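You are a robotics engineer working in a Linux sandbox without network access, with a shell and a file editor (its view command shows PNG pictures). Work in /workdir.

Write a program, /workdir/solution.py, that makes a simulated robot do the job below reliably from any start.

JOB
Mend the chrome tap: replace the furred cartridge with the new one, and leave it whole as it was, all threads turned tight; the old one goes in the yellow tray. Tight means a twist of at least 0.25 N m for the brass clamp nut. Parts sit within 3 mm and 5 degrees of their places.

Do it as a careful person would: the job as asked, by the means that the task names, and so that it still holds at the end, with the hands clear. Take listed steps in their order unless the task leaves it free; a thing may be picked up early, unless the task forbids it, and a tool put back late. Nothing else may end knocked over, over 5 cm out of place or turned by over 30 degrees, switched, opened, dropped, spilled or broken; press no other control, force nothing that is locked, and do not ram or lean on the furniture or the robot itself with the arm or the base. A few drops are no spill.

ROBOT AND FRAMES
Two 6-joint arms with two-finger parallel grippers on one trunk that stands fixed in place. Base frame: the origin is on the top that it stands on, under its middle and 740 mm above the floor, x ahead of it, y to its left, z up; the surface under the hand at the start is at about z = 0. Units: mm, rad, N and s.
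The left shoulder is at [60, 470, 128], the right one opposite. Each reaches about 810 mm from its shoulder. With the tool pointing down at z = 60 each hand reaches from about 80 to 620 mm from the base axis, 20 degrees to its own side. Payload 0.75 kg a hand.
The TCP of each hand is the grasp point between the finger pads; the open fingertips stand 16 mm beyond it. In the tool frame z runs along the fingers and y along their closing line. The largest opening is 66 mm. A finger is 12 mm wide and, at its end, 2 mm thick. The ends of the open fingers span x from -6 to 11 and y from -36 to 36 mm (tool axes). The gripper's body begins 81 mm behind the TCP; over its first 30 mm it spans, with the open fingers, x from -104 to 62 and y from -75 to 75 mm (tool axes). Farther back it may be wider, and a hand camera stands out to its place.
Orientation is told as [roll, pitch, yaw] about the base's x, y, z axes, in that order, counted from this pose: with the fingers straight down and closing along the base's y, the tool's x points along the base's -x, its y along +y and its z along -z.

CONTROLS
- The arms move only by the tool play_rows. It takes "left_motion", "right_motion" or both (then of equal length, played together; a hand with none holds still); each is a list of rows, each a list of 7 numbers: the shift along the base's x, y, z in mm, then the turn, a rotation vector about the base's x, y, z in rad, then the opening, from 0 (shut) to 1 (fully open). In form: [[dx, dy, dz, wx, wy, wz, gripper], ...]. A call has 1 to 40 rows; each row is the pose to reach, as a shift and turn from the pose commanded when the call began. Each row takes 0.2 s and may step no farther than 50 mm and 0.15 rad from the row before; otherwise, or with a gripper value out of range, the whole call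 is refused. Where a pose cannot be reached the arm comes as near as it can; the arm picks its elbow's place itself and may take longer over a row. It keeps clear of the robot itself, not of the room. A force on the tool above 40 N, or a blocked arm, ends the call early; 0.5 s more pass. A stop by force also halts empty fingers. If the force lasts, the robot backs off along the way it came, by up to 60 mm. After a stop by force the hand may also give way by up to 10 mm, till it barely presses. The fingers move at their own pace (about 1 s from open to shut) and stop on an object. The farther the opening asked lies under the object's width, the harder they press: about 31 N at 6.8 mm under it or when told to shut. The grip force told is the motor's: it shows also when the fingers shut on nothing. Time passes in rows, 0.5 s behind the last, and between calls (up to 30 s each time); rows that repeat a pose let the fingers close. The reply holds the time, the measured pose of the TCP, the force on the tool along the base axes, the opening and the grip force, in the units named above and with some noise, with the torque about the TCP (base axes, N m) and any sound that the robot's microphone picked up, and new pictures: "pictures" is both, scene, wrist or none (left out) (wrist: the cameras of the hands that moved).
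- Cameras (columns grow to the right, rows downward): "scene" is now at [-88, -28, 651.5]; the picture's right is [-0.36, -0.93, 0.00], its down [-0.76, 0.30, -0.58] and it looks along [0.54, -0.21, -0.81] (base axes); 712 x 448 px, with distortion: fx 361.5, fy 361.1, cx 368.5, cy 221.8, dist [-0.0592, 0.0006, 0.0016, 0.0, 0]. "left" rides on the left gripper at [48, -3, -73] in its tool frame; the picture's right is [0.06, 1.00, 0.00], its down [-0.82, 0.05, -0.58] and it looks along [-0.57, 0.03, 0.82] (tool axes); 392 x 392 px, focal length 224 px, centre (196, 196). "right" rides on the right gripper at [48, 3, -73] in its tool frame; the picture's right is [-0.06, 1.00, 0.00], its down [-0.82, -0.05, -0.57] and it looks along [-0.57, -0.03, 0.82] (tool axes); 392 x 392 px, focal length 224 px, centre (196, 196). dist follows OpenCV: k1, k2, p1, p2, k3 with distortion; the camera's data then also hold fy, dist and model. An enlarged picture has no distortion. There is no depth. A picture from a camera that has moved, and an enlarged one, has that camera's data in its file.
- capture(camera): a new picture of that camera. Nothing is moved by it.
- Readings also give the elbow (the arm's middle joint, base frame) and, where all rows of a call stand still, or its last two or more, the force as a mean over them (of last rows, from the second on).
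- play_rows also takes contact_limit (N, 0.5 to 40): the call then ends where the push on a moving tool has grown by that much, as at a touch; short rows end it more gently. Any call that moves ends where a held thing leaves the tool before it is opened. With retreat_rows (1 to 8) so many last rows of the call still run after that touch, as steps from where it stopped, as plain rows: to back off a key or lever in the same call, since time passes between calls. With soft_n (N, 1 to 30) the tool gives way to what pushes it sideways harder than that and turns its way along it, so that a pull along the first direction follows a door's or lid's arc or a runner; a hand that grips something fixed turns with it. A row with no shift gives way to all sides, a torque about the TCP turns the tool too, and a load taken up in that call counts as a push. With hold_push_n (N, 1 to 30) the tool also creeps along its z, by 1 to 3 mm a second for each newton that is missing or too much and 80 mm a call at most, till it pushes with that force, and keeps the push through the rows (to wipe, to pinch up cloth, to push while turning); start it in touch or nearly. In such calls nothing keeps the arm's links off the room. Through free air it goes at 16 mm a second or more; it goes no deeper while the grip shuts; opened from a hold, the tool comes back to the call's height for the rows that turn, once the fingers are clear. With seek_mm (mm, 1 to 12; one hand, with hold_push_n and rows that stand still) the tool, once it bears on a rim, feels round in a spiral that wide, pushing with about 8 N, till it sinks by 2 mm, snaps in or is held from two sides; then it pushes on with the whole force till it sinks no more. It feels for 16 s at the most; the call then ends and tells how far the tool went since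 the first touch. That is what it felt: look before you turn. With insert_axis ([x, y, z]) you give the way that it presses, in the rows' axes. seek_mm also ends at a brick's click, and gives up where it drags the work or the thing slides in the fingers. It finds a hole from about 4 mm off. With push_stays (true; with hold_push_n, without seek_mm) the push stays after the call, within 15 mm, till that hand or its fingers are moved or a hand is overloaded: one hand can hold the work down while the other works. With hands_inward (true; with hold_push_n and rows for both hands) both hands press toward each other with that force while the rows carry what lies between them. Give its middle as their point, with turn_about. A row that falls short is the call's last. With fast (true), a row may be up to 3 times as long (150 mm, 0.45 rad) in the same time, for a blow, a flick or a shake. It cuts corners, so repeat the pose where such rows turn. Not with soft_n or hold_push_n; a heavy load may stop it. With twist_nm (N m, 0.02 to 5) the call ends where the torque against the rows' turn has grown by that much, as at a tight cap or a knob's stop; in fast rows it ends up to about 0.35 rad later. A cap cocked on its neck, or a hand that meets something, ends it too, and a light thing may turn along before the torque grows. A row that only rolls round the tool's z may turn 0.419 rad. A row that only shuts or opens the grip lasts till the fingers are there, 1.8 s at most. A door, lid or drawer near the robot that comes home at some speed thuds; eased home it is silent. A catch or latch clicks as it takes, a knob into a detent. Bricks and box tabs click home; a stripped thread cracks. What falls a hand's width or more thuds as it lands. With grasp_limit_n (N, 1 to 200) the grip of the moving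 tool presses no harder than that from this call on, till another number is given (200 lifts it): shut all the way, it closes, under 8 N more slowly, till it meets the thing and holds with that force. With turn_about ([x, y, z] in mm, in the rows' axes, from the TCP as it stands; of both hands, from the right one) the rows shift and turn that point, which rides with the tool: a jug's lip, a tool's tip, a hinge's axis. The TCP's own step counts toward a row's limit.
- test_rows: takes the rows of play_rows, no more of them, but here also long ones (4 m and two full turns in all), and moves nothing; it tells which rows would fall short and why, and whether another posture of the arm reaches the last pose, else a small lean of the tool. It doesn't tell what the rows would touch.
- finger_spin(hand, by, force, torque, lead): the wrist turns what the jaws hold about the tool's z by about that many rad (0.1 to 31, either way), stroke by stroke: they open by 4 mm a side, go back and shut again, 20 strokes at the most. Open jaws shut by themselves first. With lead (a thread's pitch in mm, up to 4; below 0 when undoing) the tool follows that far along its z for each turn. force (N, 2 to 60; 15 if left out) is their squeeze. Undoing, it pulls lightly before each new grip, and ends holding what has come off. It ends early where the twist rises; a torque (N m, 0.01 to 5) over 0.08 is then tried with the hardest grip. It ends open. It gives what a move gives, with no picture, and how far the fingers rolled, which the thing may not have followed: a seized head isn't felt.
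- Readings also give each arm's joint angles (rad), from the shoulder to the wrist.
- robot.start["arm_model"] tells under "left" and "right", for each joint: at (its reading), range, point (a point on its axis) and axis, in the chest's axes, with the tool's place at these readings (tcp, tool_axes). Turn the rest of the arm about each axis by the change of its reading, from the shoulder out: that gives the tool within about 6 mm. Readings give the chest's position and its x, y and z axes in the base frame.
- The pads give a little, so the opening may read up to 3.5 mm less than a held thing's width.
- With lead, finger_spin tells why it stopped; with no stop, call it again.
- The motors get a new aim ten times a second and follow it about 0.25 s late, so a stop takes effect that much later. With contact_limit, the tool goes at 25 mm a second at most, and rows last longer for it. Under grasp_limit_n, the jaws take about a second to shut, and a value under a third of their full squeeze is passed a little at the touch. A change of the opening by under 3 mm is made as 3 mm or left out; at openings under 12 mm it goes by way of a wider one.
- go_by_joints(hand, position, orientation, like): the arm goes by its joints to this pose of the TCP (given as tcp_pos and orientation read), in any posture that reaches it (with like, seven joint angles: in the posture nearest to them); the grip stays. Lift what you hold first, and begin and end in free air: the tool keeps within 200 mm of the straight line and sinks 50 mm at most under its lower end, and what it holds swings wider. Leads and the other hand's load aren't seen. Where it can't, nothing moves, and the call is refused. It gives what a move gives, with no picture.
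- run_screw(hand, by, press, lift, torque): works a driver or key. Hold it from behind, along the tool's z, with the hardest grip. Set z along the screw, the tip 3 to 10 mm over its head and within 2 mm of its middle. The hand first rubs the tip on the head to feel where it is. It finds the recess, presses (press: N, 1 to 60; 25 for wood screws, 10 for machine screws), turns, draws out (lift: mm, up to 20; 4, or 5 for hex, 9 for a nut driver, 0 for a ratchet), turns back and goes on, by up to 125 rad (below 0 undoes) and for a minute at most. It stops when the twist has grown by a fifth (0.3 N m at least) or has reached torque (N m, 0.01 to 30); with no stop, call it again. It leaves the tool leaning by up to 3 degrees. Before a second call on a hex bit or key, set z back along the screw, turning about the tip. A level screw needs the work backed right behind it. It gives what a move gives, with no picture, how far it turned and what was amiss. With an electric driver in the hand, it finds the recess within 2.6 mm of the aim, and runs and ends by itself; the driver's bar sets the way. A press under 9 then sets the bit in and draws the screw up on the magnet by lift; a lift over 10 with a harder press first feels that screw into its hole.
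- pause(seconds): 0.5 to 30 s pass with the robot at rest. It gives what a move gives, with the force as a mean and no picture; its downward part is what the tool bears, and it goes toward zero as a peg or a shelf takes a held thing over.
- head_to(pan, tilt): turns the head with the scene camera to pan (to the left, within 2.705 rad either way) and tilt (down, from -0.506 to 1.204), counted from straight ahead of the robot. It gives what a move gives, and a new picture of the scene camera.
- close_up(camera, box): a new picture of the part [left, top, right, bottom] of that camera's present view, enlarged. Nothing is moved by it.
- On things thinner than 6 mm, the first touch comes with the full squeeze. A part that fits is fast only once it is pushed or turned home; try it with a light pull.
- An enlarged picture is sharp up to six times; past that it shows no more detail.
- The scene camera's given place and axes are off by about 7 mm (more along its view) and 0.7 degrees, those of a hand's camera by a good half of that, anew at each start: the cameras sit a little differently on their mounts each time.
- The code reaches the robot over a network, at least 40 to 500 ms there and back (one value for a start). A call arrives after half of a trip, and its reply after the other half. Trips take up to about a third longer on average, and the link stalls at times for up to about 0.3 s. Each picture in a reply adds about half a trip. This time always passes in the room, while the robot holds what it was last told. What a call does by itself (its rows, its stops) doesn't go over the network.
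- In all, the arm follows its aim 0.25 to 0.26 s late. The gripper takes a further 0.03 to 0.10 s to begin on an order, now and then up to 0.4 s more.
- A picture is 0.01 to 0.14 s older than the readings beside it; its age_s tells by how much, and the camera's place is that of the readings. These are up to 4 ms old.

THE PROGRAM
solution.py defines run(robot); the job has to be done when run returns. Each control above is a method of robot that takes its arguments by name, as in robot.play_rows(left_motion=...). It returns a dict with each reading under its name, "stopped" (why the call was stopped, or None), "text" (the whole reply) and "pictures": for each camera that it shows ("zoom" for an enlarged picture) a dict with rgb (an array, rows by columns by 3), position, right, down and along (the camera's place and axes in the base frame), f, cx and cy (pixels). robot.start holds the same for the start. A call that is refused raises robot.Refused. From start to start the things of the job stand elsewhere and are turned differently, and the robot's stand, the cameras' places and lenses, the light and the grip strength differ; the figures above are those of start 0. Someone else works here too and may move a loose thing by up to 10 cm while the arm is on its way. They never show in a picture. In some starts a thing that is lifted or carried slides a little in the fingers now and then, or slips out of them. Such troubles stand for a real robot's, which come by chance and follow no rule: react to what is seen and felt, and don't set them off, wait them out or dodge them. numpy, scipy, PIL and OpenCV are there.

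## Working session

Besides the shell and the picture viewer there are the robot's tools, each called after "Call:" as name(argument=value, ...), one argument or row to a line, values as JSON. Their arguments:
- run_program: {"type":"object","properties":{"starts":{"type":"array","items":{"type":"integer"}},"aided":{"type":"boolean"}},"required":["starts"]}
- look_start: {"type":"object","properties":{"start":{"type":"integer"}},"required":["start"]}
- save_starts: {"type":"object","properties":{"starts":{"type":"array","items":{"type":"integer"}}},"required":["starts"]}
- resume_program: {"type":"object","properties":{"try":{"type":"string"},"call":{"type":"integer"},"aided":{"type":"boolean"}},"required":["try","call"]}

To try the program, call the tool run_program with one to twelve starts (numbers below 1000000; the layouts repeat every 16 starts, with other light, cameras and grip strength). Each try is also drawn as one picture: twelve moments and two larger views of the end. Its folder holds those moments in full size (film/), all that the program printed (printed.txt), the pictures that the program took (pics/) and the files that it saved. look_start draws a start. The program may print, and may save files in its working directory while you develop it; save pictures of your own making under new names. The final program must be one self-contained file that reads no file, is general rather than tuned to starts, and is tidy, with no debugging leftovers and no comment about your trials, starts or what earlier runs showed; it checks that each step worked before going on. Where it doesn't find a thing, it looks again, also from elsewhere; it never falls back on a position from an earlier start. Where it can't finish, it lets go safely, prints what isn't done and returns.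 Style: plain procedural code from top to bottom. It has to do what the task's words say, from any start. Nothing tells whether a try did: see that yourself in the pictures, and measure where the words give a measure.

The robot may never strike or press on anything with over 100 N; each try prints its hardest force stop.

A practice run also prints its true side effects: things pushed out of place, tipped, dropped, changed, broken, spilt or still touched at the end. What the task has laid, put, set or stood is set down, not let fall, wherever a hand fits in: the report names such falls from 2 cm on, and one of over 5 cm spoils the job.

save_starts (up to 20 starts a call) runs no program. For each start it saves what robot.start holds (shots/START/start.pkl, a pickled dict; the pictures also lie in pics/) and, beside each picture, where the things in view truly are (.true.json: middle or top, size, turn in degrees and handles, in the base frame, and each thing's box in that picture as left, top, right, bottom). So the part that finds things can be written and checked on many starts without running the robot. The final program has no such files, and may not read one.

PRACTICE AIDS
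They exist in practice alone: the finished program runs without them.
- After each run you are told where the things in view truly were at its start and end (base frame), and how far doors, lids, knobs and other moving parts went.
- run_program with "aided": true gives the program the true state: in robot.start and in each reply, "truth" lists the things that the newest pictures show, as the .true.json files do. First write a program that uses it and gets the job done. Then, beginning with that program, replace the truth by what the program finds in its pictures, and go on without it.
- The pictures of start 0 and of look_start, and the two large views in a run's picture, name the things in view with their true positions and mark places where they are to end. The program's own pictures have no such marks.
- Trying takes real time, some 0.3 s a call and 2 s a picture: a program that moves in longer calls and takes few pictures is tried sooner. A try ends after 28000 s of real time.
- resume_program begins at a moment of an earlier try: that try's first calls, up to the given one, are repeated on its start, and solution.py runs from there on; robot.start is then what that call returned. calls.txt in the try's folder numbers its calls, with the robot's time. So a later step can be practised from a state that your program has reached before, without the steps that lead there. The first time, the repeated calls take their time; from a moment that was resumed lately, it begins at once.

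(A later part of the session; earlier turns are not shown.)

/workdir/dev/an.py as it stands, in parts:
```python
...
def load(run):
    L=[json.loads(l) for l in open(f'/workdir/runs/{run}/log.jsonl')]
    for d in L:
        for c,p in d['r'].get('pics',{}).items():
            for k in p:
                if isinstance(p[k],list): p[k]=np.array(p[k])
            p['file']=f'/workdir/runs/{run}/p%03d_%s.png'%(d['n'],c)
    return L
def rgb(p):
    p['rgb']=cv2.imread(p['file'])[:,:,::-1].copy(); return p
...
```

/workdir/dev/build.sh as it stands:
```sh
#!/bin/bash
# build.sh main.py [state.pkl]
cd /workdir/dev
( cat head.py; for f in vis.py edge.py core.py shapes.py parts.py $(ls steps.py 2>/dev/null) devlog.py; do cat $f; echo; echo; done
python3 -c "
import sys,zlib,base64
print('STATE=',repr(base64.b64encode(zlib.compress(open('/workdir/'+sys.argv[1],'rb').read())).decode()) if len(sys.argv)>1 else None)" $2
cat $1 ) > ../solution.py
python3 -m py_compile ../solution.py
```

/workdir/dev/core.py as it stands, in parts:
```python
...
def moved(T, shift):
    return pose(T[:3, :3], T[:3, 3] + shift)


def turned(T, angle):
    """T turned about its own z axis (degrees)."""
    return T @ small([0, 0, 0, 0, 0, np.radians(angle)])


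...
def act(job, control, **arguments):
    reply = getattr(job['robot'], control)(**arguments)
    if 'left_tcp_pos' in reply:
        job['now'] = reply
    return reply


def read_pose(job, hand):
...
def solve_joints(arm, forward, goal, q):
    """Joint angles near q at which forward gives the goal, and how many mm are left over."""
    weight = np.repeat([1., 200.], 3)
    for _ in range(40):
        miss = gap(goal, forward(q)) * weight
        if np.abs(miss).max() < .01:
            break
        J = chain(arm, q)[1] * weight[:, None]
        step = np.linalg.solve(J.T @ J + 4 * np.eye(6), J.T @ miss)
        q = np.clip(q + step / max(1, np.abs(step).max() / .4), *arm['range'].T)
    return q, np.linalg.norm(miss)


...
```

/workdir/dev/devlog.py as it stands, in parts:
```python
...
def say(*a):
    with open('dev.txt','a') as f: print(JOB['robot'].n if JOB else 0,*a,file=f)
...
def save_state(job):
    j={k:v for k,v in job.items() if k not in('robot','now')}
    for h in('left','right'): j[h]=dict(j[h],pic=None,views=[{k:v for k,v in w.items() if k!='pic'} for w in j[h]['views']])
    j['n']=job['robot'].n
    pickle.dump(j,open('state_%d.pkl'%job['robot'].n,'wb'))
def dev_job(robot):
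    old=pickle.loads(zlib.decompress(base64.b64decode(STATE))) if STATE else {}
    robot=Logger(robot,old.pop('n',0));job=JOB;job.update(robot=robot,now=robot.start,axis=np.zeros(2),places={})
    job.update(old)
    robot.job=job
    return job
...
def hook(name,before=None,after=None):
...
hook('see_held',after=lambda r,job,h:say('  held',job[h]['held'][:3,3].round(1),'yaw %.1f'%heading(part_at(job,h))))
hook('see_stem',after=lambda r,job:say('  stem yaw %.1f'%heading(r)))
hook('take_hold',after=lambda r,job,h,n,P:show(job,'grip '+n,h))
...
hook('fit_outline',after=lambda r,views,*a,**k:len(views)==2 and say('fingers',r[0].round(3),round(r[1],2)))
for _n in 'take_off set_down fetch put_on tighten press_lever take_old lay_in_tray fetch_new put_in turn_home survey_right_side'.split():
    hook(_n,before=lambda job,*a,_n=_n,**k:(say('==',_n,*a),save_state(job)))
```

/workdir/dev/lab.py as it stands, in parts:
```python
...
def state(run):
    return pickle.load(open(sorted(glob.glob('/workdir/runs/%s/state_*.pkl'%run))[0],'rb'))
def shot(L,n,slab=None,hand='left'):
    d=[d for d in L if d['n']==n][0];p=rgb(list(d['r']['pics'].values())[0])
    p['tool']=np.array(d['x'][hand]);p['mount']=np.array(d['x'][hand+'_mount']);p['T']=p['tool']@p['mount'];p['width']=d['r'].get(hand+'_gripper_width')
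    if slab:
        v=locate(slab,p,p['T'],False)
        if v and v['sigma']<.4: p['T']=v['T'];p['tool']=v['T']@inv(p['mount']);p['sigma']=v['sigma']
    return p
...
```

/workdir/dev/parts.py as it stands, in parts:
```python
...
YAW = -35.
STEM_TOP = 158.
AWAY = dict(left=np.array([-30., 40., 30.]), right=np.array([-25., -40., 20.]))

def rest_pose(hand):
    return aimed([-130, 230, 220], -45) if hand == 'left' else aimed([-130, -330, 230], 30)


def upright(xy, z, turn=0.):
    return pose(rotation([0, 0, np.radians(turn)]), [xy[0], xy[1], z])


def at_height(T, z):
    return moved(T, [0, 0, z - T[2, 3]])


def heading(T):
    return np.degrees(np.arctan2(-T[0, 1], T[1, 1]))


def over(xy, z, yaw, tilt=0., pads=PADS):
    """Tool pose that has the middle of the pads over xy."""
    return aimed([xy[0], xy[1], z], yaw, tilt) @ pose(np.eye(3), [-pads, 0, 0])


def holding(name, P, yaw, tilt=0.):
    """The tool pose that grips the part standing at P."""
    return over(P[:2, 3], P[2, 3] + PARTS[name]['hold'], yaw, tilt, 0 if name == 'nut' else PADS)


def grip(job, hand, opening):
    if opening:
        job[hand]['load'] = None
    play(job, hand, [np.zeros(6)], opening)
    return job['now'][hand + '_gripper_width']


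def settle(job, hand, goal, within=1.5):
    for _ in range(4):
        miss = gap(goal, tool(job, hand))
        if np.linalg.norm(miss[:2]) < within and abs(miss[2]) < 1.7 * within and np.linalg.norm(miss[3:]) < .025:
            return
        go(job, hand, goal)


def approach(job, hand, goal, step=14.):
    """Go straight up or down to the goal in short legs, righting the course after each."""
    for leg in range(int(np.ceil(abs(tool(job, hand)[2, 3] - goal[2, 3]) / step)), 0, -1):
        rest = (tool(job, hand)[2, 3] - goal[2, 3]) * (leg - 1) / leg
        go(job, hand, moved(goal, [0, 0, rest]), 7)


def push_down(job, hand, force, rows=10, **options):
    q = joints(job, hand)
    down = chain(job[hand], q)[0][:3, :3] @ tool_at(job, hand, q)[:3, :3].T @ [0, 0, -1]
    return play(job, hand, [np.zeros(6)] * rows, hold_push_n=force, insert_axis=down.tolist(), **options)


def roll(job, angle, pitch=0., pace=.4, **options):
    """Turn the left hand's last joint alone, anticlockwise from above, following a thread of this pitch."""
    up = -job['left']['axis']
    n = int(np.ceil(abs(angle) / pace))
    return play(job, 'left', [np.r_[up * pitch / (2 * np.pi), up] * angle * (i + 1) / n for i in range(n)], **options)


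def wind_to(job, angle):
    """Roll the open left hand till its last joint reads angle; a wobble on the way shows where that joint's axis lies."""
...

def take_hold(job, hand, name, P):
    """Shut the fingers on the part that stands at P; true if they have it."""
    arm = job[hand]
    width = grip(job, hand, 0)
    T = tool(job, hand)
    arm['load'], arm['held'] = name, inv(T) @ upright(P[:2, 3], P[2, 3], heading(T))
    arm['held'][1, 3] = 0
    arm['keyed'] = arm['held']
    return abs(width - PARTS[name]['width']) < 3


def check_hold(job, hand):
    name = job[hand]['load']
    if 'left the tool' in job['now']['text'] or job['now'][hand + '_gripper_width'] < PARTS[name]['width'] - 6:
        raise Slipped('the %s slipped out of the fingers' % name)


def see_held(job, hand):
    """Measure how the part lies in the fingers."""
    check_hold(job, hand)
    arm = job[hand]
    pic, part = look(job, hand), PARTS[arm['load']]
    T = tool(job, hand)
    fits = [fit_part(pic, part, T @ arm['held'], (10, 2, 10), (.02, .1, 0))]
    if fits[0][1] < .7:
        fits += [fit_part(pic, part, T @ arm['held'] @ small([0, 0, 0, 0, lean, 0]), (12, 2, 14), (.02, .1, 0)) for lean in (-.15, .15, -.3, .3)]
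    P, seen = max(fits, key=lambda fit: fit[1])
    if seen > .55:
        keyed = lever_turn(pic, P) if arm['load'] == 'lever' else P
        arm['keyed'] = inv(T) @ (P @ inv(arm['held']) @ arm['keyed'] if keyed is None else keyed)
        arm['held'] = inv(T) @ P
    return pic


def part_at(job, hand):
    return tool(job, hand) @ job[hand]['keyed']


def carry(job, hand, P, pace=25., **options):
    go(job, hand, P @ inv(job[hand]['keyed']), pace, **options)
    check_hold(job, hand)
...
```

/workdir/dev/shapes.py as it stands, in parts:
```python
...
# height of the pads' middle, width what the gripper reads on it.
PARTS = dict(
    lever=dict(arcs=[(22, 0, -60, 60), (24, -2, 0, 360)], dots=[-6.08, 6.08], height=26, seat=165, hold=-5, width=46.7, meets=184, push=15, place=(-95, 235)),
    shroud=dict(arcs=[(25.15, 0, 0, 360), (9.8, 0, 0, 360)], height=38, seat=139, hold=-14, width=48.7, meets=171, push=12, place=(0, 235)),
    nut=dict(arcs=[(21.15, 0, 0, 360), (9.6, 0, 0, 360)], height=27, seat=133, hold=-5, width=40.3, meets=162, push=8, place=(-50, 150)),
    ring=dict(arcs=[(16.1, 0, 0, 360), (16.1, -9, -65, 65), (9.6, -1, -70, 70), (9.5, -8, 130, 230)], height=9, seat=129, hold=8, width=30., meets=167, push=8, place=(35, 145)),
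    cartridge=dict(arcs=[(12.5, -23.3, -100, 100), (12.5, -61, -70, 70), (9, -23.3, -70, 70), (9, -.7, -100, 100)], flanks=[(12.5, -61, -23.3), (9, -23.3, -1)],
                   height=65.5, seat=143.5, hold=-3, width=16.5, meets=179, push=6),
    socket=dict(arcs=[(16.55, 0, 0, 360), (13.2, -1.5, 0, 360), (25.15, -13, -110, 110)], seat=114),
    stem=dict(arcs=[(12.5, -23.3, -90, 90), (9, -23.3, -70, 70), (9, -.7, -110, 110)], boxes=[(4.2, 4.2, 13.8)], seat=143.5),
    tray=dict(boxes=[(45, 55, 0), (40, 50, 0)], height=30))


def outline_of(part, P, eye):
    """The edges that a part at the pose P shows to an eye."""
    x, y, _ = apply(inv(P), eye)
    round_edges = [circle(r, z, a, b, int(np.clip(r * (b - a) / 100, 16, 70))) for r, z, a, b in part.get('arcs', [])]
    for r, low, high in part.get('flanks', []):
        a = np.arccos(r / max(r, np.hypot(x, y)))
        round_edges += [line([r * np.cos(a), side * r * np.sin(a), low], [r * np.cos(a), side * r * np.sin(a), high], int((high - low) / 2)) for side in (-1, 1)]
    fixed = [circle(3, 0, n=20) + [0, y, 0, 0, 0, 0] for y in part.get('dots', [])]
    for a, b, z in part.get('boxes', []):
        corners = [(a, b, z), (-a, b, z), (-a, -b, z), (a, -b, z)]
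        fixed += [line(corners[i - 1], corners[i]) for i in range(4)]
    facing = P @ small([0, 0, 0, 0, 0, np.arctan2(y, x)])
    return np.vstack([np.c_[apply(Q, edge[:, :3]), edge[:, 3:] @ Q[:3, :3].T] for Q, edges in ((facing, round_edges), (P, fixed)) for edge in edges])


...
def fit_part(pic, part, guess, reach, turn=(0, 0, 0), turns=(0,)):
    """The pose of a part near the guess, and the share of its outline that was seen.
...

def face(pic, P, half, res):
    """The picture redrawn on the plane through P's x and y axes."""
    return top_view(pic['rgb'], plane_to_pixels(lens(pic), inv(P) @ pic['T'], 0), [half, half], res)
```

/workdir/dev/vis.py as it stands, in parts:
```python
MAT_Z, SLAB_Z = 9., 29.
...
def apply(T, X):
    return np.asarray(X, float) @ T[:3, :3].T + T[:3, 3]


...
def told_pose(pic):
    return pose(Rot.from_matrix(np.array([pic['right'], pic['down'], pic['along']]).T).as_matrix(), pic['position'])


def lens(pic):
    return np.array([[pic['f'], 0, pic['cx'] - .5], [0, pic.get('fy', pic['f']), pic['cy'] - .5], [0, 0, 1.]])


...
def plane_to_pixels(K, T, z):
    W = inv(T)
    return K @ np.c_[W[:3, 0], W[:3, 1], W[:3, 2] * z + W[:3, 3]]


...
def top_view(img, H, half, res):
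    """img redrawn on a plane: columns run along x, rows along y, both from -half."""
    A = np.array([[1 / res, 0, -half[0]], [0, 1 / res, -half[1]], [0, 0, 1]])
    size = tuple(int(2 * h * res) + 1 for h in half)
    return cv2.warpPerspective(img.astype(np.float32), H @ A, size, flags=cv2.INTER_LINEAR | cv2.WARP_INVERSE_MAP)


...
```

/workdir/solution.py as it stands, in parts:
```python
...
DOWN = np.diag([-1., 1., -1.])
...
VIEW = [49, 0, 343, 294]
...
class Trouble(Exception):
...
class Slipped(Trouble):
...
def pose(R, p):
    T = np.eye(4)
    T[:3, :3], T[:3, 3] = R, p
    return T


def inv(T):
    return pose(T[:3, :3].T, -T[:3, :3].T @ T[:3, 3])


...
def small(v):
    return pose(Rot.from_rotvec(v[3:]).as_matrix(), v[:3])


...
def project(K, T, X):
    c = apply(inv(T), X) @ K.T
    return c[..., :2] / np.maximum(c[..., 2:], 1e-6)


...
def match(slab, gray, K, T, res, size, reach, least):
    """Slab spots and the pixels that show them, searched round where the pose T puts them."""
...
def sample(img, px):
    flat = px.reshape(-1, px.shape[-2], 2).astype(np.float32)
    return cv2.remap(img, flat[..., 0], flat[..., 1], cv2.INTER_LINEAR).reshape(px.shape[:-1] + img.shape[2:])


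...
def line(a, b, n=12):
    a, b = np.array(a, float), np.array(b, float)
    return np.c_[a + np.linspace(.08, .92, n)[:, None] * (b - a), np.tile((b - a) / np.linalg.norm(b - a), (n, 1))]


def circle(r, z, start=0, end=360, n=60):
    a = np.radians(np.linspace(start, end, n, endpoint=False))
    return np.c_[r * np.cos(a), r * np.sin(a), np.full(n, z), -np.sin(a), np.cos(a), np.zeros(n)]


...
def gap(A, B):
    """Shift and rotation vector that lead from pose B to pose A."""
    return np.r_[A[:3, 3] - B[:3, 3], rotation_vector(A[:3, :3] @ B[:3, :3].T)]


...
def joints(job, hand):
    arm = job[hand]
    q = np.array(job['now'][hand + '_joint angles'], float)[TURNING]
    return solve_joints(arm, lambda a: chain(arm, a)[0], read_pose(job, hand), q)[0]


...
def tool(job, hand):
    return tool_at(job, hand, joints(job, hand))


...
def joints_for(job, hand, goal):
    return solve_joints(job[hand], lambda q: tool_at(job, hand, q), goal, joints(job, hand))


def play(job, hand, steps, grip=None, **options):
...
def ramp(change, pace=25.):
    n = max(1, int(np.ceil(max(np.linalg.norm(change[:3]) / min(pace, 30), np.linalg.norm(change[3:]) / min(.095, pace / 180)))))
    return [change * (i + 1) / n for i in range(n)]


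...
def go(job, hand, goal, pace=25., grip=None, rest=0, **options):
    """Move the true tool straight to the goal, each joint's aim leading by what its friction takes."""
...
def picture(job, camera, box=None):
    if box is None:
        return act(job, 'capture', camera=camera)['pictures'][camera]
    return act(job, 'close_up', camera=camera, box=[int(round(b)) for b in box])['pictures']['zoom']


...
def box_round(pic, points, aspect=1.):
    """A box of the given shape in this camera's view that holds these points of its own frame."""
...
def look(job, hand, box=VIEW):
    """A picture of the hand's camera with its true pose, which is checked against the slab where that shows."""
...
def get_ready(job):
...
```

```bash
cd /workdir/dev; python3 - <<'E'
s=open('shapes.py').read()
a=s.index("PARTS = dict(");b=s.index("def outline_of")
s=s[:a]+'''PARTS = dict(
    lever=dict(arcs=[(22.2, 0, -60, 60), (24.25, -2, 0, 360)], dots=[-6.13, 6.13], radius=24, height=26, tint=(.17, 0),
               hold=-5, width=46.7, meets=184, seat=165, slack=5, place=(-95, 235)),
    shroud=dict(arcs=[(25.25, 0, 0, 360), (9.8, 0, 0, 360)], radius=25, height=38, tint=(.17, 0),
                hold=-14, width=48.7, meets=171, seat=139, slack=6, place=(0, 235)),
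    nut=dict(arcs=[(21.25, 0, 0, 360), (9.6, 0, 0, 360)], radius=21, height=27, tint=(.37, -.57),
             hold=-5, width=40.3, meets=162, seat=133, slack=7, place=(-50, 150)),
    ring=dict(arcs=[(16.15, 0, 0, 360), (16.15, -9, -65, 65), (9.6, -1, -70, 70), (9.5, -8, 130, 230)], radius=16, height=9, tint=(1.1, -.17),
              hold=8, width=30., meets=167, seat=129, slack=3, place=(35, 145)),
    cartridge=dict(arcs=[(12.5, -23.3, -100, 100), (12.5, -61, -70, 70), (9, -23.3, -70, 70), (9, -.7, -100, 100)],
                   flanks=[(12.5, -61, -23.3), (9, -23.3, -1)], radius=14, height=65.5, tint=(-.55, .65),
                   hold=-3, width=16.5, meets=179, seat=143.5, slack=9),
    socket=dict(arcs=[(16.55, 0, 0, 360), (13.2, -1.5, 0, 360), (25.15, -13, -110, 110)], seat=114),
    stem=dict(arcs=[(12.5, -23.3, -90, 90), (9, -23.3, -70, 70), (9, -.7, -110, 110)], boxes=[(4.2, 4.2, 13.8)], seat=143.5),
    tray=dict(boxes=[(45, 55, 0), (40, 50, 0)], radius=48, height=30, tint=(.45, -1.)))


'''+s[b:]
s+='''

def colour_spots(pic, name, count=4):
    """Places on and round the mat that have the part's colour and size, the likeliest first."""
    part, middle, half = PARTS[name], np.array([-40., 0.]), np.array([230., 380.])
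    z = MAT_Z + (25 if name == 'cartridge' else part['height'])
    top = top_view(pic['rgb'], plane_to_pixels(lens(pic), moved(pic['T'], np.r_[-middle, 0]), z), half, .5)
    colour, shown = np.log((top[..., ::2] + 8) / (top[..., 1:2] + 8)), top.max(2) > 0
    y, x = np.mgrid[:len(top), :top.shape[1]] * 2 - half[::-1, None, None]
    on_mat = shown & (np.abs(x) < 150) & (np.abs(y) < 280)
    if not on_mat.any():
        return []
    mat = np.median(colour[on_mat & (colour[..., 0] <= np.median(colour[on_mat, 0]))], 0)
    like = shown * np.clip(1.3 - 1.5 * np.linalg.norm(colour - mat - part['tint'], axis=2) / np.linalg.norm(part['tint']), 0, 1)
    r = np.hypot(*np.mgrid[-32:33, -32:33]) * 2 - part['radius']
    inside, outside = r < 0, (r > 5) & (r < 15)
    score = cv2.filter2D(like.astype(np.float32), -1, inside / inside.sum() - outside / outside.sum())
    spots = []
    while len(spots) < count and score.max() > .15:
        at = np.unravel_index(np.argmax(score), score.shape)
        spots.append(np.array([x[at], y[at]]) + middle)
        score[np.hypot(x - x[at], y - y[at]) < 1.6 * part['radius']] = 0
    return spots
'''
open('shapes.py','w').write(s)
s=open('core.py').read()
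s=s.replace("weight = np.repeat([1., 200.], 3)","weight = np.repeat([1., 70.], 3)").replace("J.T @ J + 4 * np.eye(6)","J.T @ J + 2 * np.eye(6)")
s=s.replace("""        job['now'] = reply
""","""        job['now'] = reply
    job['heard'] += ' '.join(text for text in reply['text'].split('\\n') if text.startswith('heard'))
""")
open('core.py','w').write(s)
E
cat > t33.py <<'E'
from lab import *
import re,time
for run,ns in (('026_start7',(3,45,234)),('026_start2',(3,45,384)),('026_start5',(3,45)),('026_start12',(3,45))):
    L=load(run);job=state(run)
    for n in ns:
        d=[d for d in L if d['n']==n][0];p=rgb(list(d['r']['pics'].values())[0]);p['T']=job['base']@told_pose(p)
        for name in ('lever','shroud','nut','ring','cartridge','tray'):
            if n<50 and name not in('cartridge','tray'): continue
            print(run,n,name,[tuple(int(c) for c in q) for q in colour_spots(p,name)],[(apply(job['base'],t['centre'])[:2].round()) for t in d['r']['truth'] if name in t['name'] and 'centre' in t])
E
python3 t33.py
```

```text
026_start7 3 cartridge [(-44, -142)] [array([ -42., -148.])]
026_start7 3 tray [(-148, -220)] [array([-151., -218.])]
026_start7 45 cartridge [(-44, -140)] [array([ -42., -148.])]
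026_start7 45 tray [(-148, -198)] [array([-151., -218.])]
026_start7 234 lever [(-104, 232), (4, 234), (60, 124), (-270, 354)] [array([-137.,  236.])]
026_start7 234 shroud [(-6, 230), (-112, 226), (50, 120), (-270, 354)] [array([ -7., 232.])]
026_start7 234 nut [(-62, 146), (-54, -192), (32, -192), (42, 6)] [array([-59., 148.])]
026_start7 234 ring [(64, 202), (48, -196), (-44, -198), (-42, 154)] [array([ 67., 204.])]
026_start7 234 cartridge [(62, 6)] [array([-9., -4.]), array([-156., -229.])]
026_start7 234 tray [(-146, -190), (-68, 124)] [array([-151., -218.])]
026_start2 3 cartridge [(80, -128)] [array([  91., -129.])]
026_start2 3 tray [(-150, -220)] [array([-144., -214.])]
026_start2 45 cartridge [(80, -128), (102, -134)] [array([  91., -129.])]
026_start2 45 tray [(-152, -222)] [array([-144., -214.])]
026_start2 384 lever [(34, 66), (126, 176), (-270, 360), (-58, -66)] [array([-37.,   4.])]
026_start2 384 shroud [(-270, 358), (114, 170), (22, 62), (-66, -64)] [array([-4.,  1.])]
026_start2 384 nut [(30, -194), (-56, -192), (-136, -230), (156, 152)] []
026_start2 384 ring [(-120, -240), (46, -198), (-46, -198), (-130, -216)] []
026_start2 384 cartridge [] [array([-132., -221.])]
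026_start2 384 tray [(-150, -190)] [array([-144., -214.])]
026_start5 3 cartridge [(72, -158)] [array([  78., -166.])]
026_start5 3 tray [(-142, -196)] [array([-143., -219.])]
026_start5 45 cartridge [(74, -158)] [array([  78., -166.])]
026_start5 45 tray [(-144, -196)] [array([-143., -219.])]
026_start12 3 cartridge [(56, -168)] [array([  77., -185.])]
026_start12 3 tray [(-138, -200)] [array([-130., -230.])]
026_start12 45 cartridge [(58, -168)] [array([  77., -185.])]
026_start12 45 tray [(-140, -200)] [array([-130., -230.])]
```

```bash
cd /workdir/dev; python3 - <<'E'
s=open('shapes.py').read()
a=s.index("def colour_spots")
s=s[:a]+'''def colour_match(pic, name):
    """For places on and round the mat (x, y), how well a patch of the part's colour and size shows there."""
    part, middle, half = PARTS[name], np.array([-40., 0.]), np.array([230., 380.])
    z = MAT_Z + (25 if name == 'cartridge' else part['height'])
    top = top_view(pic['rgb'], plane_to_pixels(lens(pic), moved(pic['T'], np.r_[-middle, 0]), z), half, .5)
    colour, shown = np.log((top[..., ::2] + 8) / (top[..., 1:2] + 8)), top.max(2) > 0
    y, x = np.mgrid[:len(top), :top.shape[1]] * 2 - half[::-1, None, None]
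    on_mat = colour[shown & (np.abs(x) < 150) & (np.abs(y) < 280)]
    mat = np.median(on_mat[on_mat[:, 0] <= np.median(on_mat[:, 0])], 0) if len(on_mat) else 0
    like = shown * np.clip(1.3 - 1.7 * np.linalg.norm(colour - mat - part['tint'], axis=2) / np.linalg.norm(part['tint']), 0, 1)
    r = np.hypot(*np.mgrid[-32:33, -32:33]) * 2 - part['radius']
    inside, outside = r < 0, (r > 5) & (r < 15)
    return np.stack([x, y], -1) + middle, cv2.filter2D(like.astype(np.float32), -1, inside / inside.sum() - outside / outside.sum())


def colour_spots(pic, name):
    """The places where the part may be, by its colour, the likeliest first."""
    places, score = colour_match(pic, name)
    spots = []
    while len(spots) < 4 and score.max() > .15:
        spots.append(places[np.unravel_index(np.argmax(score), score.shape)])
        score[np.linalg.norm(places - spots[-1], axis=2) < 1.6 * PARTS[name]['radius']] = 0
    return spots
'''
s=s.replace('''def face(pic, P, half, res):
    """The picture redrawn on the plane through P's x and y axes."""
    return top_view(pic['rgb'], plane_to_pixels(lens(pic), inv(P) @ pic['T'], 0), [half, half], res)
''','''def colours_at(pic, P, points):
    return sample(cv2.blur(pic['rgb'].astype(np.float32), (5, 5)), project(lens(pic), pic['T'], apply(P, points)))
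''')
open('shapes.py','w').write(s)
s=open('parts.py').read()
a=s.index("def approach(");b=s.index("def push_down")
s=s[:a]+'''def approach(job, hand, goal, step=14.):
    """Go straight up or down to the goal in short legs, righting the course after each."""
    for _ in range(3 + int(abs(tool(job, hand)[2, 3] - goal[2, 3]) / step)):
        rest = tool(job, hand)[2, 3] - goal[2, 3]
        if abs(rest) < 4:
            return
        go(job, hand, moved(goal, [0, 0, rest * (1 - 1 / np.ceil(abs(rest) / step))]), 7)


'''+s[b:]
s=s[:s.index("def take_hold")]
s=s.replace("STEM_TOP = 158.","STEM_TOP = 158.\nSLANT = dict(left=0., right=28.)")
s+='''def take_hold(job, hand, name, P):
    """Shut the fingers on the part that stands at P; true if they have it."""
    arm = job[hand]
    width = grip(job, hand, 0)
    T = tool(job, hand)
    arm['load'], arm['held'] = name, inv(T) @ upright(P[:2, 3], P[2, 3], heading(P if name == 'lever' else T))
    arm['held'][1, 3] = 0
    return abs(width - PARTS[name]['width']) < 3


def part_at(job, hand):
    return tool(job, hand) @ job[hand]['held']


def check_hold(job, hand):
    name = job[hand]['load']
    if 'left the tool' in job['now']['text'] or job['now'][hand + '_gripper_width'] < PARTS[name]['width'] - 6:
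        job['places'][name] = part_at(job, hand)
        raise Slipped('the %s slipped out of the fingers' % name)


def see_held(job, hand):
    """Measure how the part lies in the fingers."""
    check_hold(job, hand)
    arm = job[hand]
    pic, part = look(job, hand), PARTS[arm['load']]
    turn = np.degrees(np.arctan2(*arm['held'][1, :2]))
    guess, freedom = turned(part_at(job, hand), -turn), (.02, .1, .1 * ('dots' in part))
    fits = [fit_part(pic, part, guess, (10, 2, 10), freedom, [turn])]
    if fits[0][1] < .7:
        fits += [fit_part(pic, part, guess @ small([0, 0, 0, 0, lean, 0]), (12, 2, 14), freedom, [turn]) for lean in (-.15, .15, -.3, .3)]
    P, seen = max(fits, key=lambda fit: fit[1])
    if seen > .55:
        arm['held'] = inv(tool(job, hand)) @ P
    return pic


def carry(job, hand, P, pace=25., **options):
    go(job, hand, P @ inv(job[hand]['held']), pace, **options)
    check_hold(job, hand)


def line_up(job, hand, target):
    for _ in range(3):
        for _ in range(3):
            carry(job, hand, target, 7)
            if np.linalg.norm(gap(target, part_at(job, hand))[:2]) < .9:
                break
        see_held(job, hand)
        if np.linalg.norm(gap(target, part_at(job, hand))[:2]) < 1.2:
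            return


def push_home(job, hand, turn):
    """Lower the held part over the tap's axis till it is on its seat, or nearly."""
    name = job[hand]['load']
    part = PARTS[name]
    for feeling in (dict(), dict(), dict(seek_mm=3), dict(seek_mm=4), dict(seek_mm=5)):
        line_up(job, hand, upright(job['axis'], part['meets'] + 5, turn))
        push_down(job, hand, 8, 18, **feeling)
        see_held(job, hand)
        P = part_at(job, hand)
        if P[2, 3] < part['seat'] + part['slack'] and P[2, 2] > .99:
            return
        approach(job, hand, moved(tool(job, hand), [0, 0, part['meets'] + 7 - P[2, 3]]), 25)
    raise Trouble('the %s does not go down on to the tap' % name)


def let_go(job, hand):
    grip(job, hand, 1)
    approach(job, hand, at_height(tool(job, hand), 190), 25)


def come_over_tap(job):
    above = over(job['axis'], 190, YAW)
    go(job, 'left', moved(above, AWAY['left']), 30, 1.)
    go(job, 'left', above, 20, rest=1)


def leave_tap(job, hand):
    go(job, hand, moved(tool(job, hand), AWAY[hand]), 12)


def withdraw(job, hand):
    """Take the hand up and away to its place of rest."""
    here = tool(job, hand)
    if np.linalg.norm(gap(rest_pose(hand), here)[:3]) < 30:
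        return
    if here[2, 3] < 185:
        approach(job, hand, at_height(here, 190), 25 if np.hypot(*here[:2, 3]) < 90 else 200)
    if np.hypot(*here[:2, 3]) < 40:
        leave_tap(job, hand)
    go(job, hand, rest_pose(hand), 30)


def see_on_tap(job, name, reach=(4, 4, 0)):
    P, seen = fit_part(look(job, 'left'), PARTS[name], upright(job['axis'], PARTS[name]['seat']), reach, (0, 0, .1 * (name == 'lever')))
    return P if seen > .65 else None


def see_stem(job):
    """The pose of the cartridge in the tap, its y axis along the dark bar on its neck; None if it isn't made out."""
    wide = look(job, 'left')
    guess = upright(job['axis'], 146)
    middle = project(lens(wide), wide['T'], guess[:3, 3]) * 294 / 392 + VIEW[:2]
    pic = look(job, 'left', np.r_[middle - 65, middle + 65])
    P, seen = fit_part(pic, PARTS['stem'], guess, (4, 4, 3), (.01, .01, .05), range(0, 90, 6))
    eye = apply(inv(P), pic['T'][:3, 3])
    along_y, along_x = colours_at(pic, P, [(0, 6.3 * np.sign(eye[1]), 0), (6.3 * np.sign(eye[0]), 0, 0)]).sum(1)
    return turned(P, 90 * (along_x < along_y)) if seen > .65 else None


def see_on_mat(job, hand, name, xy, reach):
    pic, part = look(job, hand), PARTS[name]
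    P, seen = fit_part(pic, part, upright(xy, MAT_Z + part['height']), (reach, reach, 0))
    if name == 'lever':
        P, seen = fit_part(pic, part, P, (2, 2, 0), (0, 0, .1), range(0, 180, 10))
        dots = colours_at(pic, P, [(0, y, 0) for y in part['dots']])
        P = turned(P, 180 * (dots[0, 0] > dots[1, 0]))
    places, score = colour_match(pic, name)
    tinted = score[np.linalg.norm(places - P[:2, 3], axis=2) < 20].max(initial=0) > .1
    return P if seen > (.65 if tinted else .9) else None


def scene_view(job):
    """An enlarged picture of the mat from the scene camera, with the hands out of the way."""
    withdraw(job, 'left')
    withdraw(job, 'right')
    corners = [(x, y, z) for x in (-240, 140) for y in (-340, 340) for z in (0, 60)]
    pic = picture(job, 'scene', box_round(job['overview'], apply(inv(job['base'] @ told_pose(job['overview'])), corners), 1.59))
    pic['T'] = job['base'] @ told_pose(pic)
    return pic


def bearing(job, hand, xy):
    """The direction from the hand's shoulder to a place, in degrees."""
    x, y = np.array(xy) - apply(job['base'], job[hand]['points'][0])[:2]
    return np.degrees(np.arctan2(y, x))


def obstacles(job, name):
    """Points on the tops of the tap, its slab, the leaflet and the other parts that lie about."""
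    points = [circle(25, 165), line((0, 10, 106), (-170, 10, 106)), line((0, -10, 106), (-170, -10, 106))]
    points += [line((-75, y, 33), (75, y, 33), 20) for y in (-98, 98)] + [line((134 + .7 * z, -200, z), (134 + .7 * z, 200, z), 30) for z in (20, 70, 120)]
    points = [p[:, :3] for p in points]
    for other, P in job['places'].items():
        if other != name:
            points.append(apply(P, circle(PARTS[other]['radius'], 0)[:, :3]))
        if other == 'lever':
            points.append(apply(P, np.vstack([line((-28, y, 0), (-95, y, 0)) for y in (-7, 7)])[:, :3]))
    return np.vstack(points)


def clear_yaw(job, hand, name, P):
    """A yaw, as near the usual one as may be, at which the open hand gets down round the part at P."""
    usual = bearing(job, hand, P[:2, 3]) if hand == 'right' else YAW + heading(P) * (name == 'lever')
    points, levels, half = obstacles(job, name), [-81, -60, 15], min(33, PARTS[name]['width'] / 2 + 10)

    def merit(change):
        goal = holding(name, P, usual + change, SLANT[hand])
        x, y, z = apply(inv(goal), points).T
        room = np.max([z - 15, np.abs(y) - np.interp(z, levels, [75, half + 41, half + 2]),
                       x - np.interp(z, levels, [62, 40, 9]), np.interp(z, levels, [-104, -30, -1]) - x], 0)
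        return min(room.min(), 7) - abs(change) / 100 - joints_for(job, hand, goal)[1]
    return usual + max((0, -15, 15, 55, 70, 85) if name == 'lever' else range(-90, 91, 15), key=merit)


def inspect(job, hand, name, xy):
    """Look at a place on the mat from above; the part's pose if it is there."""
    above = holding(name, upright(xy, MAT_Z + PARTS[name]['height']), YAW if hand == 'left' else bearing(job, hand, xy), SLANT[hand])
    if joints_for(job, hand, at_height(above, 130))[1] > 5:
        return None
    here = tool(job, hand)
    if here[2, 3] < 110:
        go(job, hand, at_height(here, 130), 25)
    if here[2, 3] > 150 or abs(xy[1]) < 100:
        go(job, hand, at_height(above, 170 if abs(xy[1]) > 100 else 200), 30, 1.)
    go(job, hand, at_height(above, 125 if abs(xy[1]) > 70 else 190), 25, 1., rest=1)
    return see_on_mat(job, hand, name, xy, 30)


def find(job, hand, name):
    """The pose of a loose part: where it last was, or else where the scene camera or the hand's own shows its colour."""
    last = job['places'][name][:2, 3] if name in job['places'] else None
    P = None if last is None else inspect(job, hand, name, last)
    side = 1 if hand == 'left' else -1
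    for station in (None, (-20, 190 * side), (-130, 190 * side)):
        if P is not None:
            break
        if station is None:
            pic = scene_view(job)
        else:
            withdraw(job, hand)
            go(job, hand, over(station, 215, -45 * side), 30, rest=1)
            pic = look(job, hand, None)
        for xy in colour_spots(pic, name):
            if P is None and all(np.linalg.norm(Q[:2, 3] - xy) > 25 for other, Q in job['places'].items() if other != name):
                P = inspect(job, hand, name, xy)
    if P is None:
        raise Trouble('the %s was not found' % name)
    job['places'][name] = P
    return P


def fetch(job, hand, name):
    """Find a loose part and lift it."""
    for _ in range(5):
        P = find(job, hand, name)
        yaw = clear_yaw(job, hand, name, P)
        if abs(yaw - heading(tool(job, hand))) > 20:
            go(job, hand, at_height(holding(name, P, yaw, SLANT[hand]), tool(job, hand)[2, 3]))
        go(job, hand, moved(holding(name, P, yaw, SLANT[hand]), [0, 0, 40]), 15, 1., rest=1)
        P = see_on_mat(job, hand, name, P[:2, 3], 10)
        if P is None:
            continue
        if name in ('ring', 'nut'):
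            grip(job, hand, (PARTS[name]['width'] + 20) / 66)
        approach(job, hand, holding(name, P, yaw, SLANT[hand]))
        settle(job, hand, holding(name, P, yaw, SLANT[hand]), 1.3)
        if take_hold(job, hand, name, P):
            del job['places'][name]
            go(job, hand, moved(tool(job, hand), [0, 0, 50]), 12, rest=1)
            see_held(job, hand)
            return
        grip(job, hand, (PARTS[name]['width'] + 18) / 67)
    raise Trouble('the fingers do not get hold of the ' + name)
'''
open('parts.py','w').write(s)
E
cat > steps.py <<'E'
def regrip_nut(job, top, angle):
    """Open, wind the last joint to angle and take the nut again."""
    P = upright(job['axis'], top)
    grip(job, 'left', .85)
    settle(job, 'left', holding('nut', P, heading(tool(job, 'left'))), 2.5)
    wind_to(job, angle)
    settle(job, 'left', holding('nut', P, heading(tool(job, 'left'))))
    if not take_hold(job, 'left', 'nut', P):
        raise Trouble('the fingers do not get hold of the nut')


def unscrew(job):
    for stroke in range(8):
        regrip_nut(job, PARTS['nut']['seat'] + min(1.25 * stroke, 4.5), -2.6)
        roll(job, 5.2, 1.5)
        if stroke >= 3:
            here = tool(job, 'left')
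            approach(job, 'left', moved(here, [0, 0, 10]))
            see_held(job, 'left')
            if part_at(job, 'left')[2, 3] > 141:
                return
            go(job, 'left', here, 5)
    raise Trouble('the nut does not come off its thread')


def take_off(job, name, P):
    part = PARTS[name]
    approach(job, 'left', holding(name, P, YAW))
    if name == 'nut':
        unscrew(job)
    else:
        settle(job, 'left', holding(name, P, YAW))
        if not take_hold(job, 'left', name, P):
            raise Slipped('the fingers missed the ' + name)
    if name == 'lever':
        play(job, 'left', ramp(np.array([0, 0, 26., 0, 0, 0]), 13))
        check_hold(job, 'left')
    for _ in range(2):
        above = at_height(part_at(job, 'left'), STEM_TOP + part['height'] + 12)
        above[:2, 3] = job['axis']
        approach(job, 'left', above @ inv(job['left']['held']))
        see_held(job, 'left')
        if part_at(job, 'left')[2, 3] > above[2, 3] - 6:
            break
    leave_tap(job, 'left')


def set_down(job, name):
    part = PARTS[name]
    turn = 0 if name == 'lever' else YAW
    if name == 'nut':
        roll(job, np.radians((YAW - heading(tool(job, 'left'))) % 360 - 360))
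    P = upright(part['place'], MAT_Z + part['height'], turn)
    carry(job, 'left', upright([-30, 110], 165 + part['height'], turn), 30)
    carry(job, 'left', moved(P, [0, 0, 70]), 30)
    carry(job, 'left', moved(P, [0, 0, 18]), 15, rest=1)
    see_held(job, 'left')
    push_down(job, 'left', 6)
    job['places'][name] = at_height(part_at(job, 'left'), P[2, 3])
    grip(job, 'left', 1)
    go(job, 'left', moved(tool(job, 'left'), [0, 0, 80]), 20)
    go(job, 'left', over([-30, 110], 200, YAW), 30)


def strip(job, name):
    """Take a part off the tap and lay it on the mat."""
    for attempt in range(5):
        come_over_tap(job)
        P = see_on_tap(job, name, (4, 4, 8 * bool(attempt)))
        if P is None and attempt:
            return leave_tap(job, 'left')
        if P is None:
            raise Trouble('the %s is not to be seen on the tap' % name)
        if name in ('shroud', 'nut') and not attempt:
            job['axis'] = P[:2, 3]
        try:
            take_off(job, name, P)
            return set_down(job, name)
        except Slipped:
            grip(job, 'left', 1)
            withdraw(job, 'left')
    raise Trouble('the %s does not come off' % name)


def put_on(job, name):
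    part = PARTS[name]
    turn = 0 if name == 'lever' else YAW
    clear = upright(job['axis'], STEM_TOP + part['height'] + 13, turn)
    carry(job, 'left', upright([-30, 110], 165 + part['height'], turn), 30)
    carry(job, 'left', moved(clear, AWAY['left']), 30)
    carry(job, 'left', clear, 12, rest=1)
    see_held(job, 'left')
    if clear[2, 3] > part['meets'] + 25:
        carry(job, 'left', at_height(clear, (clear[2, 3] + part['meets'] + 5) / 2), 7)
    push_home(job, 'left', turn)


def tighten(job):
    """Run the nut down its thread, then turn it on slowly till it resists with well over the twist asked for."""
    rolled = 0.
    for stroke in range(10):
        regrip_nut(job, max(133, 137.5 - rolled / 4.19), 2.6)
        if not stroke:
            push_down(job, 'left', 4, 3)
        start, fast = joints(job, 'left')[5], rolled < 11
        reply = roll(job, -5.2 if fast else -3.9, 1.5, .4 if fast else .1, twist_nm=.25)
        rolled += start - joints(job, 'left')[5]
        if reply['stopped'] and rolled > 11:
            break
    else:
        raise Trouble('the nut does not run down its thread')
    for attempt in range(5):
        regrip_nut(job, 133, .5 + .13 * attempt)
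        if 'torque' in (roll(job, -.5, pace=.025, twist_nm=.35)['stopped'] or ''):
            return
    raise Trouble('the nut does not come tight')


def press_home(job, name):
    """Press the shroud or the lever down with the fingertips till it snaps in."""
    above = over(job['axis'], PARTS[name]['seat'] + 26, YAW)
    for attempt in range(4):
        if 'snap' in job['heard']:
            return
        grip(job, 'left', .45)
        approach(job, 'left', above)
        settle(job, 'left', above, 2)
        push_down(job, 'left', 30 if attempt else 24, 12)
        if attempt > 1 and 'snap' not in job['heard']:
            play(job, 'left', ramp(np.array([0, 0, -24., 0, 0, 0]), 3))
        approach(job, 'left', over(job['axis'], 193, YAW), 25)
    if 'snap' not in job['heard']:
        raise Trouble('the %s does not snap in' % name)


def refit(job, name):
    """Put a part back on the tap and make it fast."""
    for attempt in range(5):
        job['heard'] = ''
        try:
            fetch(job, 'left', name)
            put_on(job, name)
            if name == 'nut':
                tighten(job)
            let_go(job, 'left')
            go(job, 'left', over(job['axis'], 190, YAW), 15, rest=1)
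        except Slipped:
            grip(job, 'left', 1)
            withdraw(job, 'left')
            continue
        P = see_on_tap(job, name, (2, 2, 8))
        if P is None or P[2, 3] > PARTS[name]['seat'] + PARTS[name]['slack']:
            raise Trouble('the %s does not sit on the tap' % name)
        if name in ('shroud', 'lever'):
            press_home(job, name)
        return leave_tap(job, 'left')
    raise Trouble('the %s keeps slipping out of the fingers' % name)


def find_tray(job):
    pic = scene_view(job)
    fits = [fit_part(pic, PARTS['tray'], upright(xy, 39), (35, 35, 0), (0, 0, .05), range(-90, 90, 6)) for xy in colour_spots(pic, 'tray')[:2]]
    if not fits:
        raise Trouble('the yellow tray was not found')
    return max(fits, key=lambda fit: fit[1])[0]


def true_up(job, pic, name):
    """Correct the right arm's place by where its picture shows a part of the tap."""
    known = upright(job['axis'], PARTS[name]['seat'])
    P, seen = fit_part(pic, PARTS[name], known, (5, 5, 5), (0, 0, .03 * (name == 'stem')))
    if seen > .45:
        job['right']['trim'] = moved(job['right']['trim'], known[:3, 3] - P[:3, 3])
    return seen > .45


def take_old(job):
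    yaw = bearing(job, 'right', job['axis'])
    P = upright(job['axis'], PARTS['cartridge']['seat'])
    above = over(job['axis'], 190, yaw, 35)
    go(job, 'right', moved(above, 2 * AWAY['right']), 30, 1.)
    go(job, 'right', above, 20, rest=1)
    if not true_up(job, look(job, 'right'), 'stem'):
        raise Trouble('the old cartridge is not to be seen in the tap')
    approach(job, 'right', holding('cartridge', P, yaw, 35))
    settle(job, 'right', holding('cartridge', P, yaw, 35))
    if not take_hold(job, 'right', 'cartridge', P):
        raise Slipped('the fingers missed the old cartridge')
    approach(job, 'right', moved(tool(job, 'right'), [0, 0, 52]))
    see_held(job, 'right')
    leave_tap(job, 'right')


def lying_in(tray):
    return upright(tray[:2, 3], 50.5, 110 + heading(tray)) @ small([16, 0, 0, 0, np.radians(65), 0])


def lay_in_tray(job, tray):
    for attempt in range(3):
        carry(job, 'right', upright([-100, -150], 190, 70), 30)
        carry(job, 'right', moved(lying_in(tray), [0, 0, 75]), 30, rest=1)
        see_held(job, 'right')
        tray, seen = fit_part(look(job, 'right', None), PARTS['tray'], tray, (20, 20, 0), (0, 0, .05))
        if seen > .33:
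            break
        tray = find_tray(job)
    else:
        raise Trouble('the yellow tray is not where it seemed to be')
    carry(job, 'right', moved(lying_in(tray), [0, 0, 25]), 12)
    carry(job, 'right', moved(lying_in(tray), [0, 0, 10]), 8)
    push_down(job, 'right', 4, 8)
    grip(job, 'right', .55)
    go(job, 'right', moved(tool(job, 'right'), [0, 0, 90]), 15, rest=1)


def put_in(job):
    yaw = bearing(job, 'right', job['axis'])
    clear = upright(job['axis'], PARTS['cartridge']['meets'] + 15, yaw)
    carry(job, 'right', moved(clear, 2 * AWAY['right']), 30)
    carry(job, 'right', clear, 15, rest=1)
    true_up(job, see_held(job, 'right'), 'socket')
    push_home(job, 'right', yaw)
    let_go(job, 'right')
    withdraw(job, 'right')


def turn_home(job):
    """Turn the new cartridge till its tongue drops into the slot."""
    come_over_tap(job)
    for attempt in range(7):
        P = see_stem(job)
        if P is None:
            go(job, 'left', over(job['axis'], 188, YAW + 12 * (-1) ** attempt), 15, rest=1)
            continue
        off = (heading(P) + 90) % 180 - 90
        if P[2, 3] < 146 and abs(off) < 3 + attempt / 2:
            return leave_tap(job, 'left')
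        goal = over(job['axis'], P[2, 3] - 3, YAW, pads=0)
        approach(job, 'left', goal)
        settle(job, 'left', goal, 1.2)
        grip(job, 'left', 0)
        roll(job, np.radians(-off), pace=.2)
        push_down(job, 'left', 5, 6)
        let_go(job, 'left')
        go(job, 'left', over(job['axis'], 188, YAW), 15, rest=1)
    raise Trouble('the new cartridge does not drop into its slot')
E
python3 - <<'E'
s=open('devlog.py').read()
s=s.replace("axis=np.zeros(2),places={})","axis=np.zeros(2),places={},heard='')")
s=s.replace("'take_off set_down fetch put_on tighten press_lever take_old lay_in_tray fetch_new put_in turn_home survey_right_side'","'strip set_down refit find put_on tighten press_home take_old lay_in_tray put_in turn_home'")
s=s.replace("(say('==',_n,*a),save_state(job))","(say('==',_n,*[x for x in a if isinstance(x,str)]),save_state(job))")
s=s.replace("say('  stem yaw %.1f'%heading(r))","r is None or say('  stem yaw %.1f'%heading(r))")
s+='''hook('clear_yaw',after=lambda r,*a:say('  yaw %.0f'%r))
hook('colour_spots',after=lambda r,pic,n:say('  spots',n,[q.round().tolist() for q in r]))
def _cm(r,pic,name):
    JOB_last[:]=[r]
JOB_last=[]
hook('colour_match',after=_cm)
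hook('see_on_mat',after=lambda r,*a:r is None or say('  tint %.2f'%JOB_last[0][1][np.linalg.norm(JOB_last[0][0]-r[:2,3],axis=2)<20].max()))
'''
open('devlog.py','w').write(s)
E
cat > m1.py <<'E'
def run(robot):
    job=dev_job(robot)
    try:
        get_ready(job)
        for name in ('lever','shroud','nut','ring'): strip(job,name)
        tray=find_tray(job)
        take_old(job);lay_in_tray(job,tray);fetch(job,'right','cartridge');put_in(job);turn_home(job)
        for name in ('ring','nut','shroud','lever'): refit(job,name)
        come_over_tap(job);see_on_tap(job,'lever',(2,2,8))
        withdraw(job,'left')
        print('done')
    except Exception as e:
        say(traceback.format_exc()[-600:]);print('FAILED',job['robot'].n,repr(e))
        picture(job,'scene')
E
./build.sh m1.py; python3 -m pyflakes ../solution.py 2>&1 | head
cat > t34.py <<'E'
from lab import *
import re,time
# offline check of see_on_mat / see_stem / see_held / clear_yaw on logged pictures
for s in (5,7):
    run='026_start%d'%s;L=load(run);job=state(run);job['heard']='';job['axis']=np.array([.7,0]);job['places']={}
    for l in open('/workdir/runs/%s/dev.txt'%run):
        m=re.match(r'(\d+) +fit (\w+) \((\d+), (\d+), (\d+)\) \[([^\]]*)\].*seen (\S+)(.*)',l)
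        if not m: continue
        n,name,reach=int(m[1]),m[2],tuple(map(int,m.group(3,4,5)));xyz=np.array(m[6].split(),float)
        hand='right' if name=='cartridge' else 'left'
        job['now']=[d for d in L if d['n']<n and 'clock' in d['r']][-1]['r']
        if reach[2]==0 and name!='tray' and xyz[2]<100:
            p=shot(L,n,hand=hand);look=lambda *a:p;t=time.time()
            P=see_on_mat(job,hand,name,xyz[:2]+3,reach[0]);pl,sc=colour_match(p,name)
            print(n,name,None if P is None else (P[:2,3].round(1),round(heading(P),1),round(float(sc[np.linalg.norm(pl-P[:2,3],axis=2)<20].max()),2),round(clear_yaw(job,hand,name,P))),round(time.time()-t,1))
        if name=='stem' and reach==(2,2,5):
            ps=[shot(L,n),shot(L,n-1)];look=lambda *a:ps.pop()
            P=see_stem(job);print(n,'stem',None if P is None else (P[:3,3].round(1),round(heading(P),1)),m[8][:40])
        if name=='lever' and reach==(10,2,10):
            p=shot(L,n);look=lambda *a:p;job['left']['load']='lever';job['left']['held']=turned(pose(DOWN,[3.5,0,-5.5]),35);_t=tool;tool=lambda *a:p['tool']
            see_held(job,'left');print(n,'held',job['left']['held'][:3,3],heading(part_at(job,'left')));tool=_t
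E
python3 t34.py
```

```text
python3.13: No module named pyflakesTraceback (most recent call last):
  File "/workdir/dev/t34.py", line 21, in <module>
    see_held(job,'left');print(n,'held',job['left']['held'][:3,3],heading(part_at(job,'left')));tool=_t
    ~~~~~~~~^^^^^^^^^^^^
  File "<string>", line 110, in see_held
  File "<string>", line 268, in look
  File "<string>", line 159, in picture
  File "<string>", line 29, in act
KeyError: 'robot'
```

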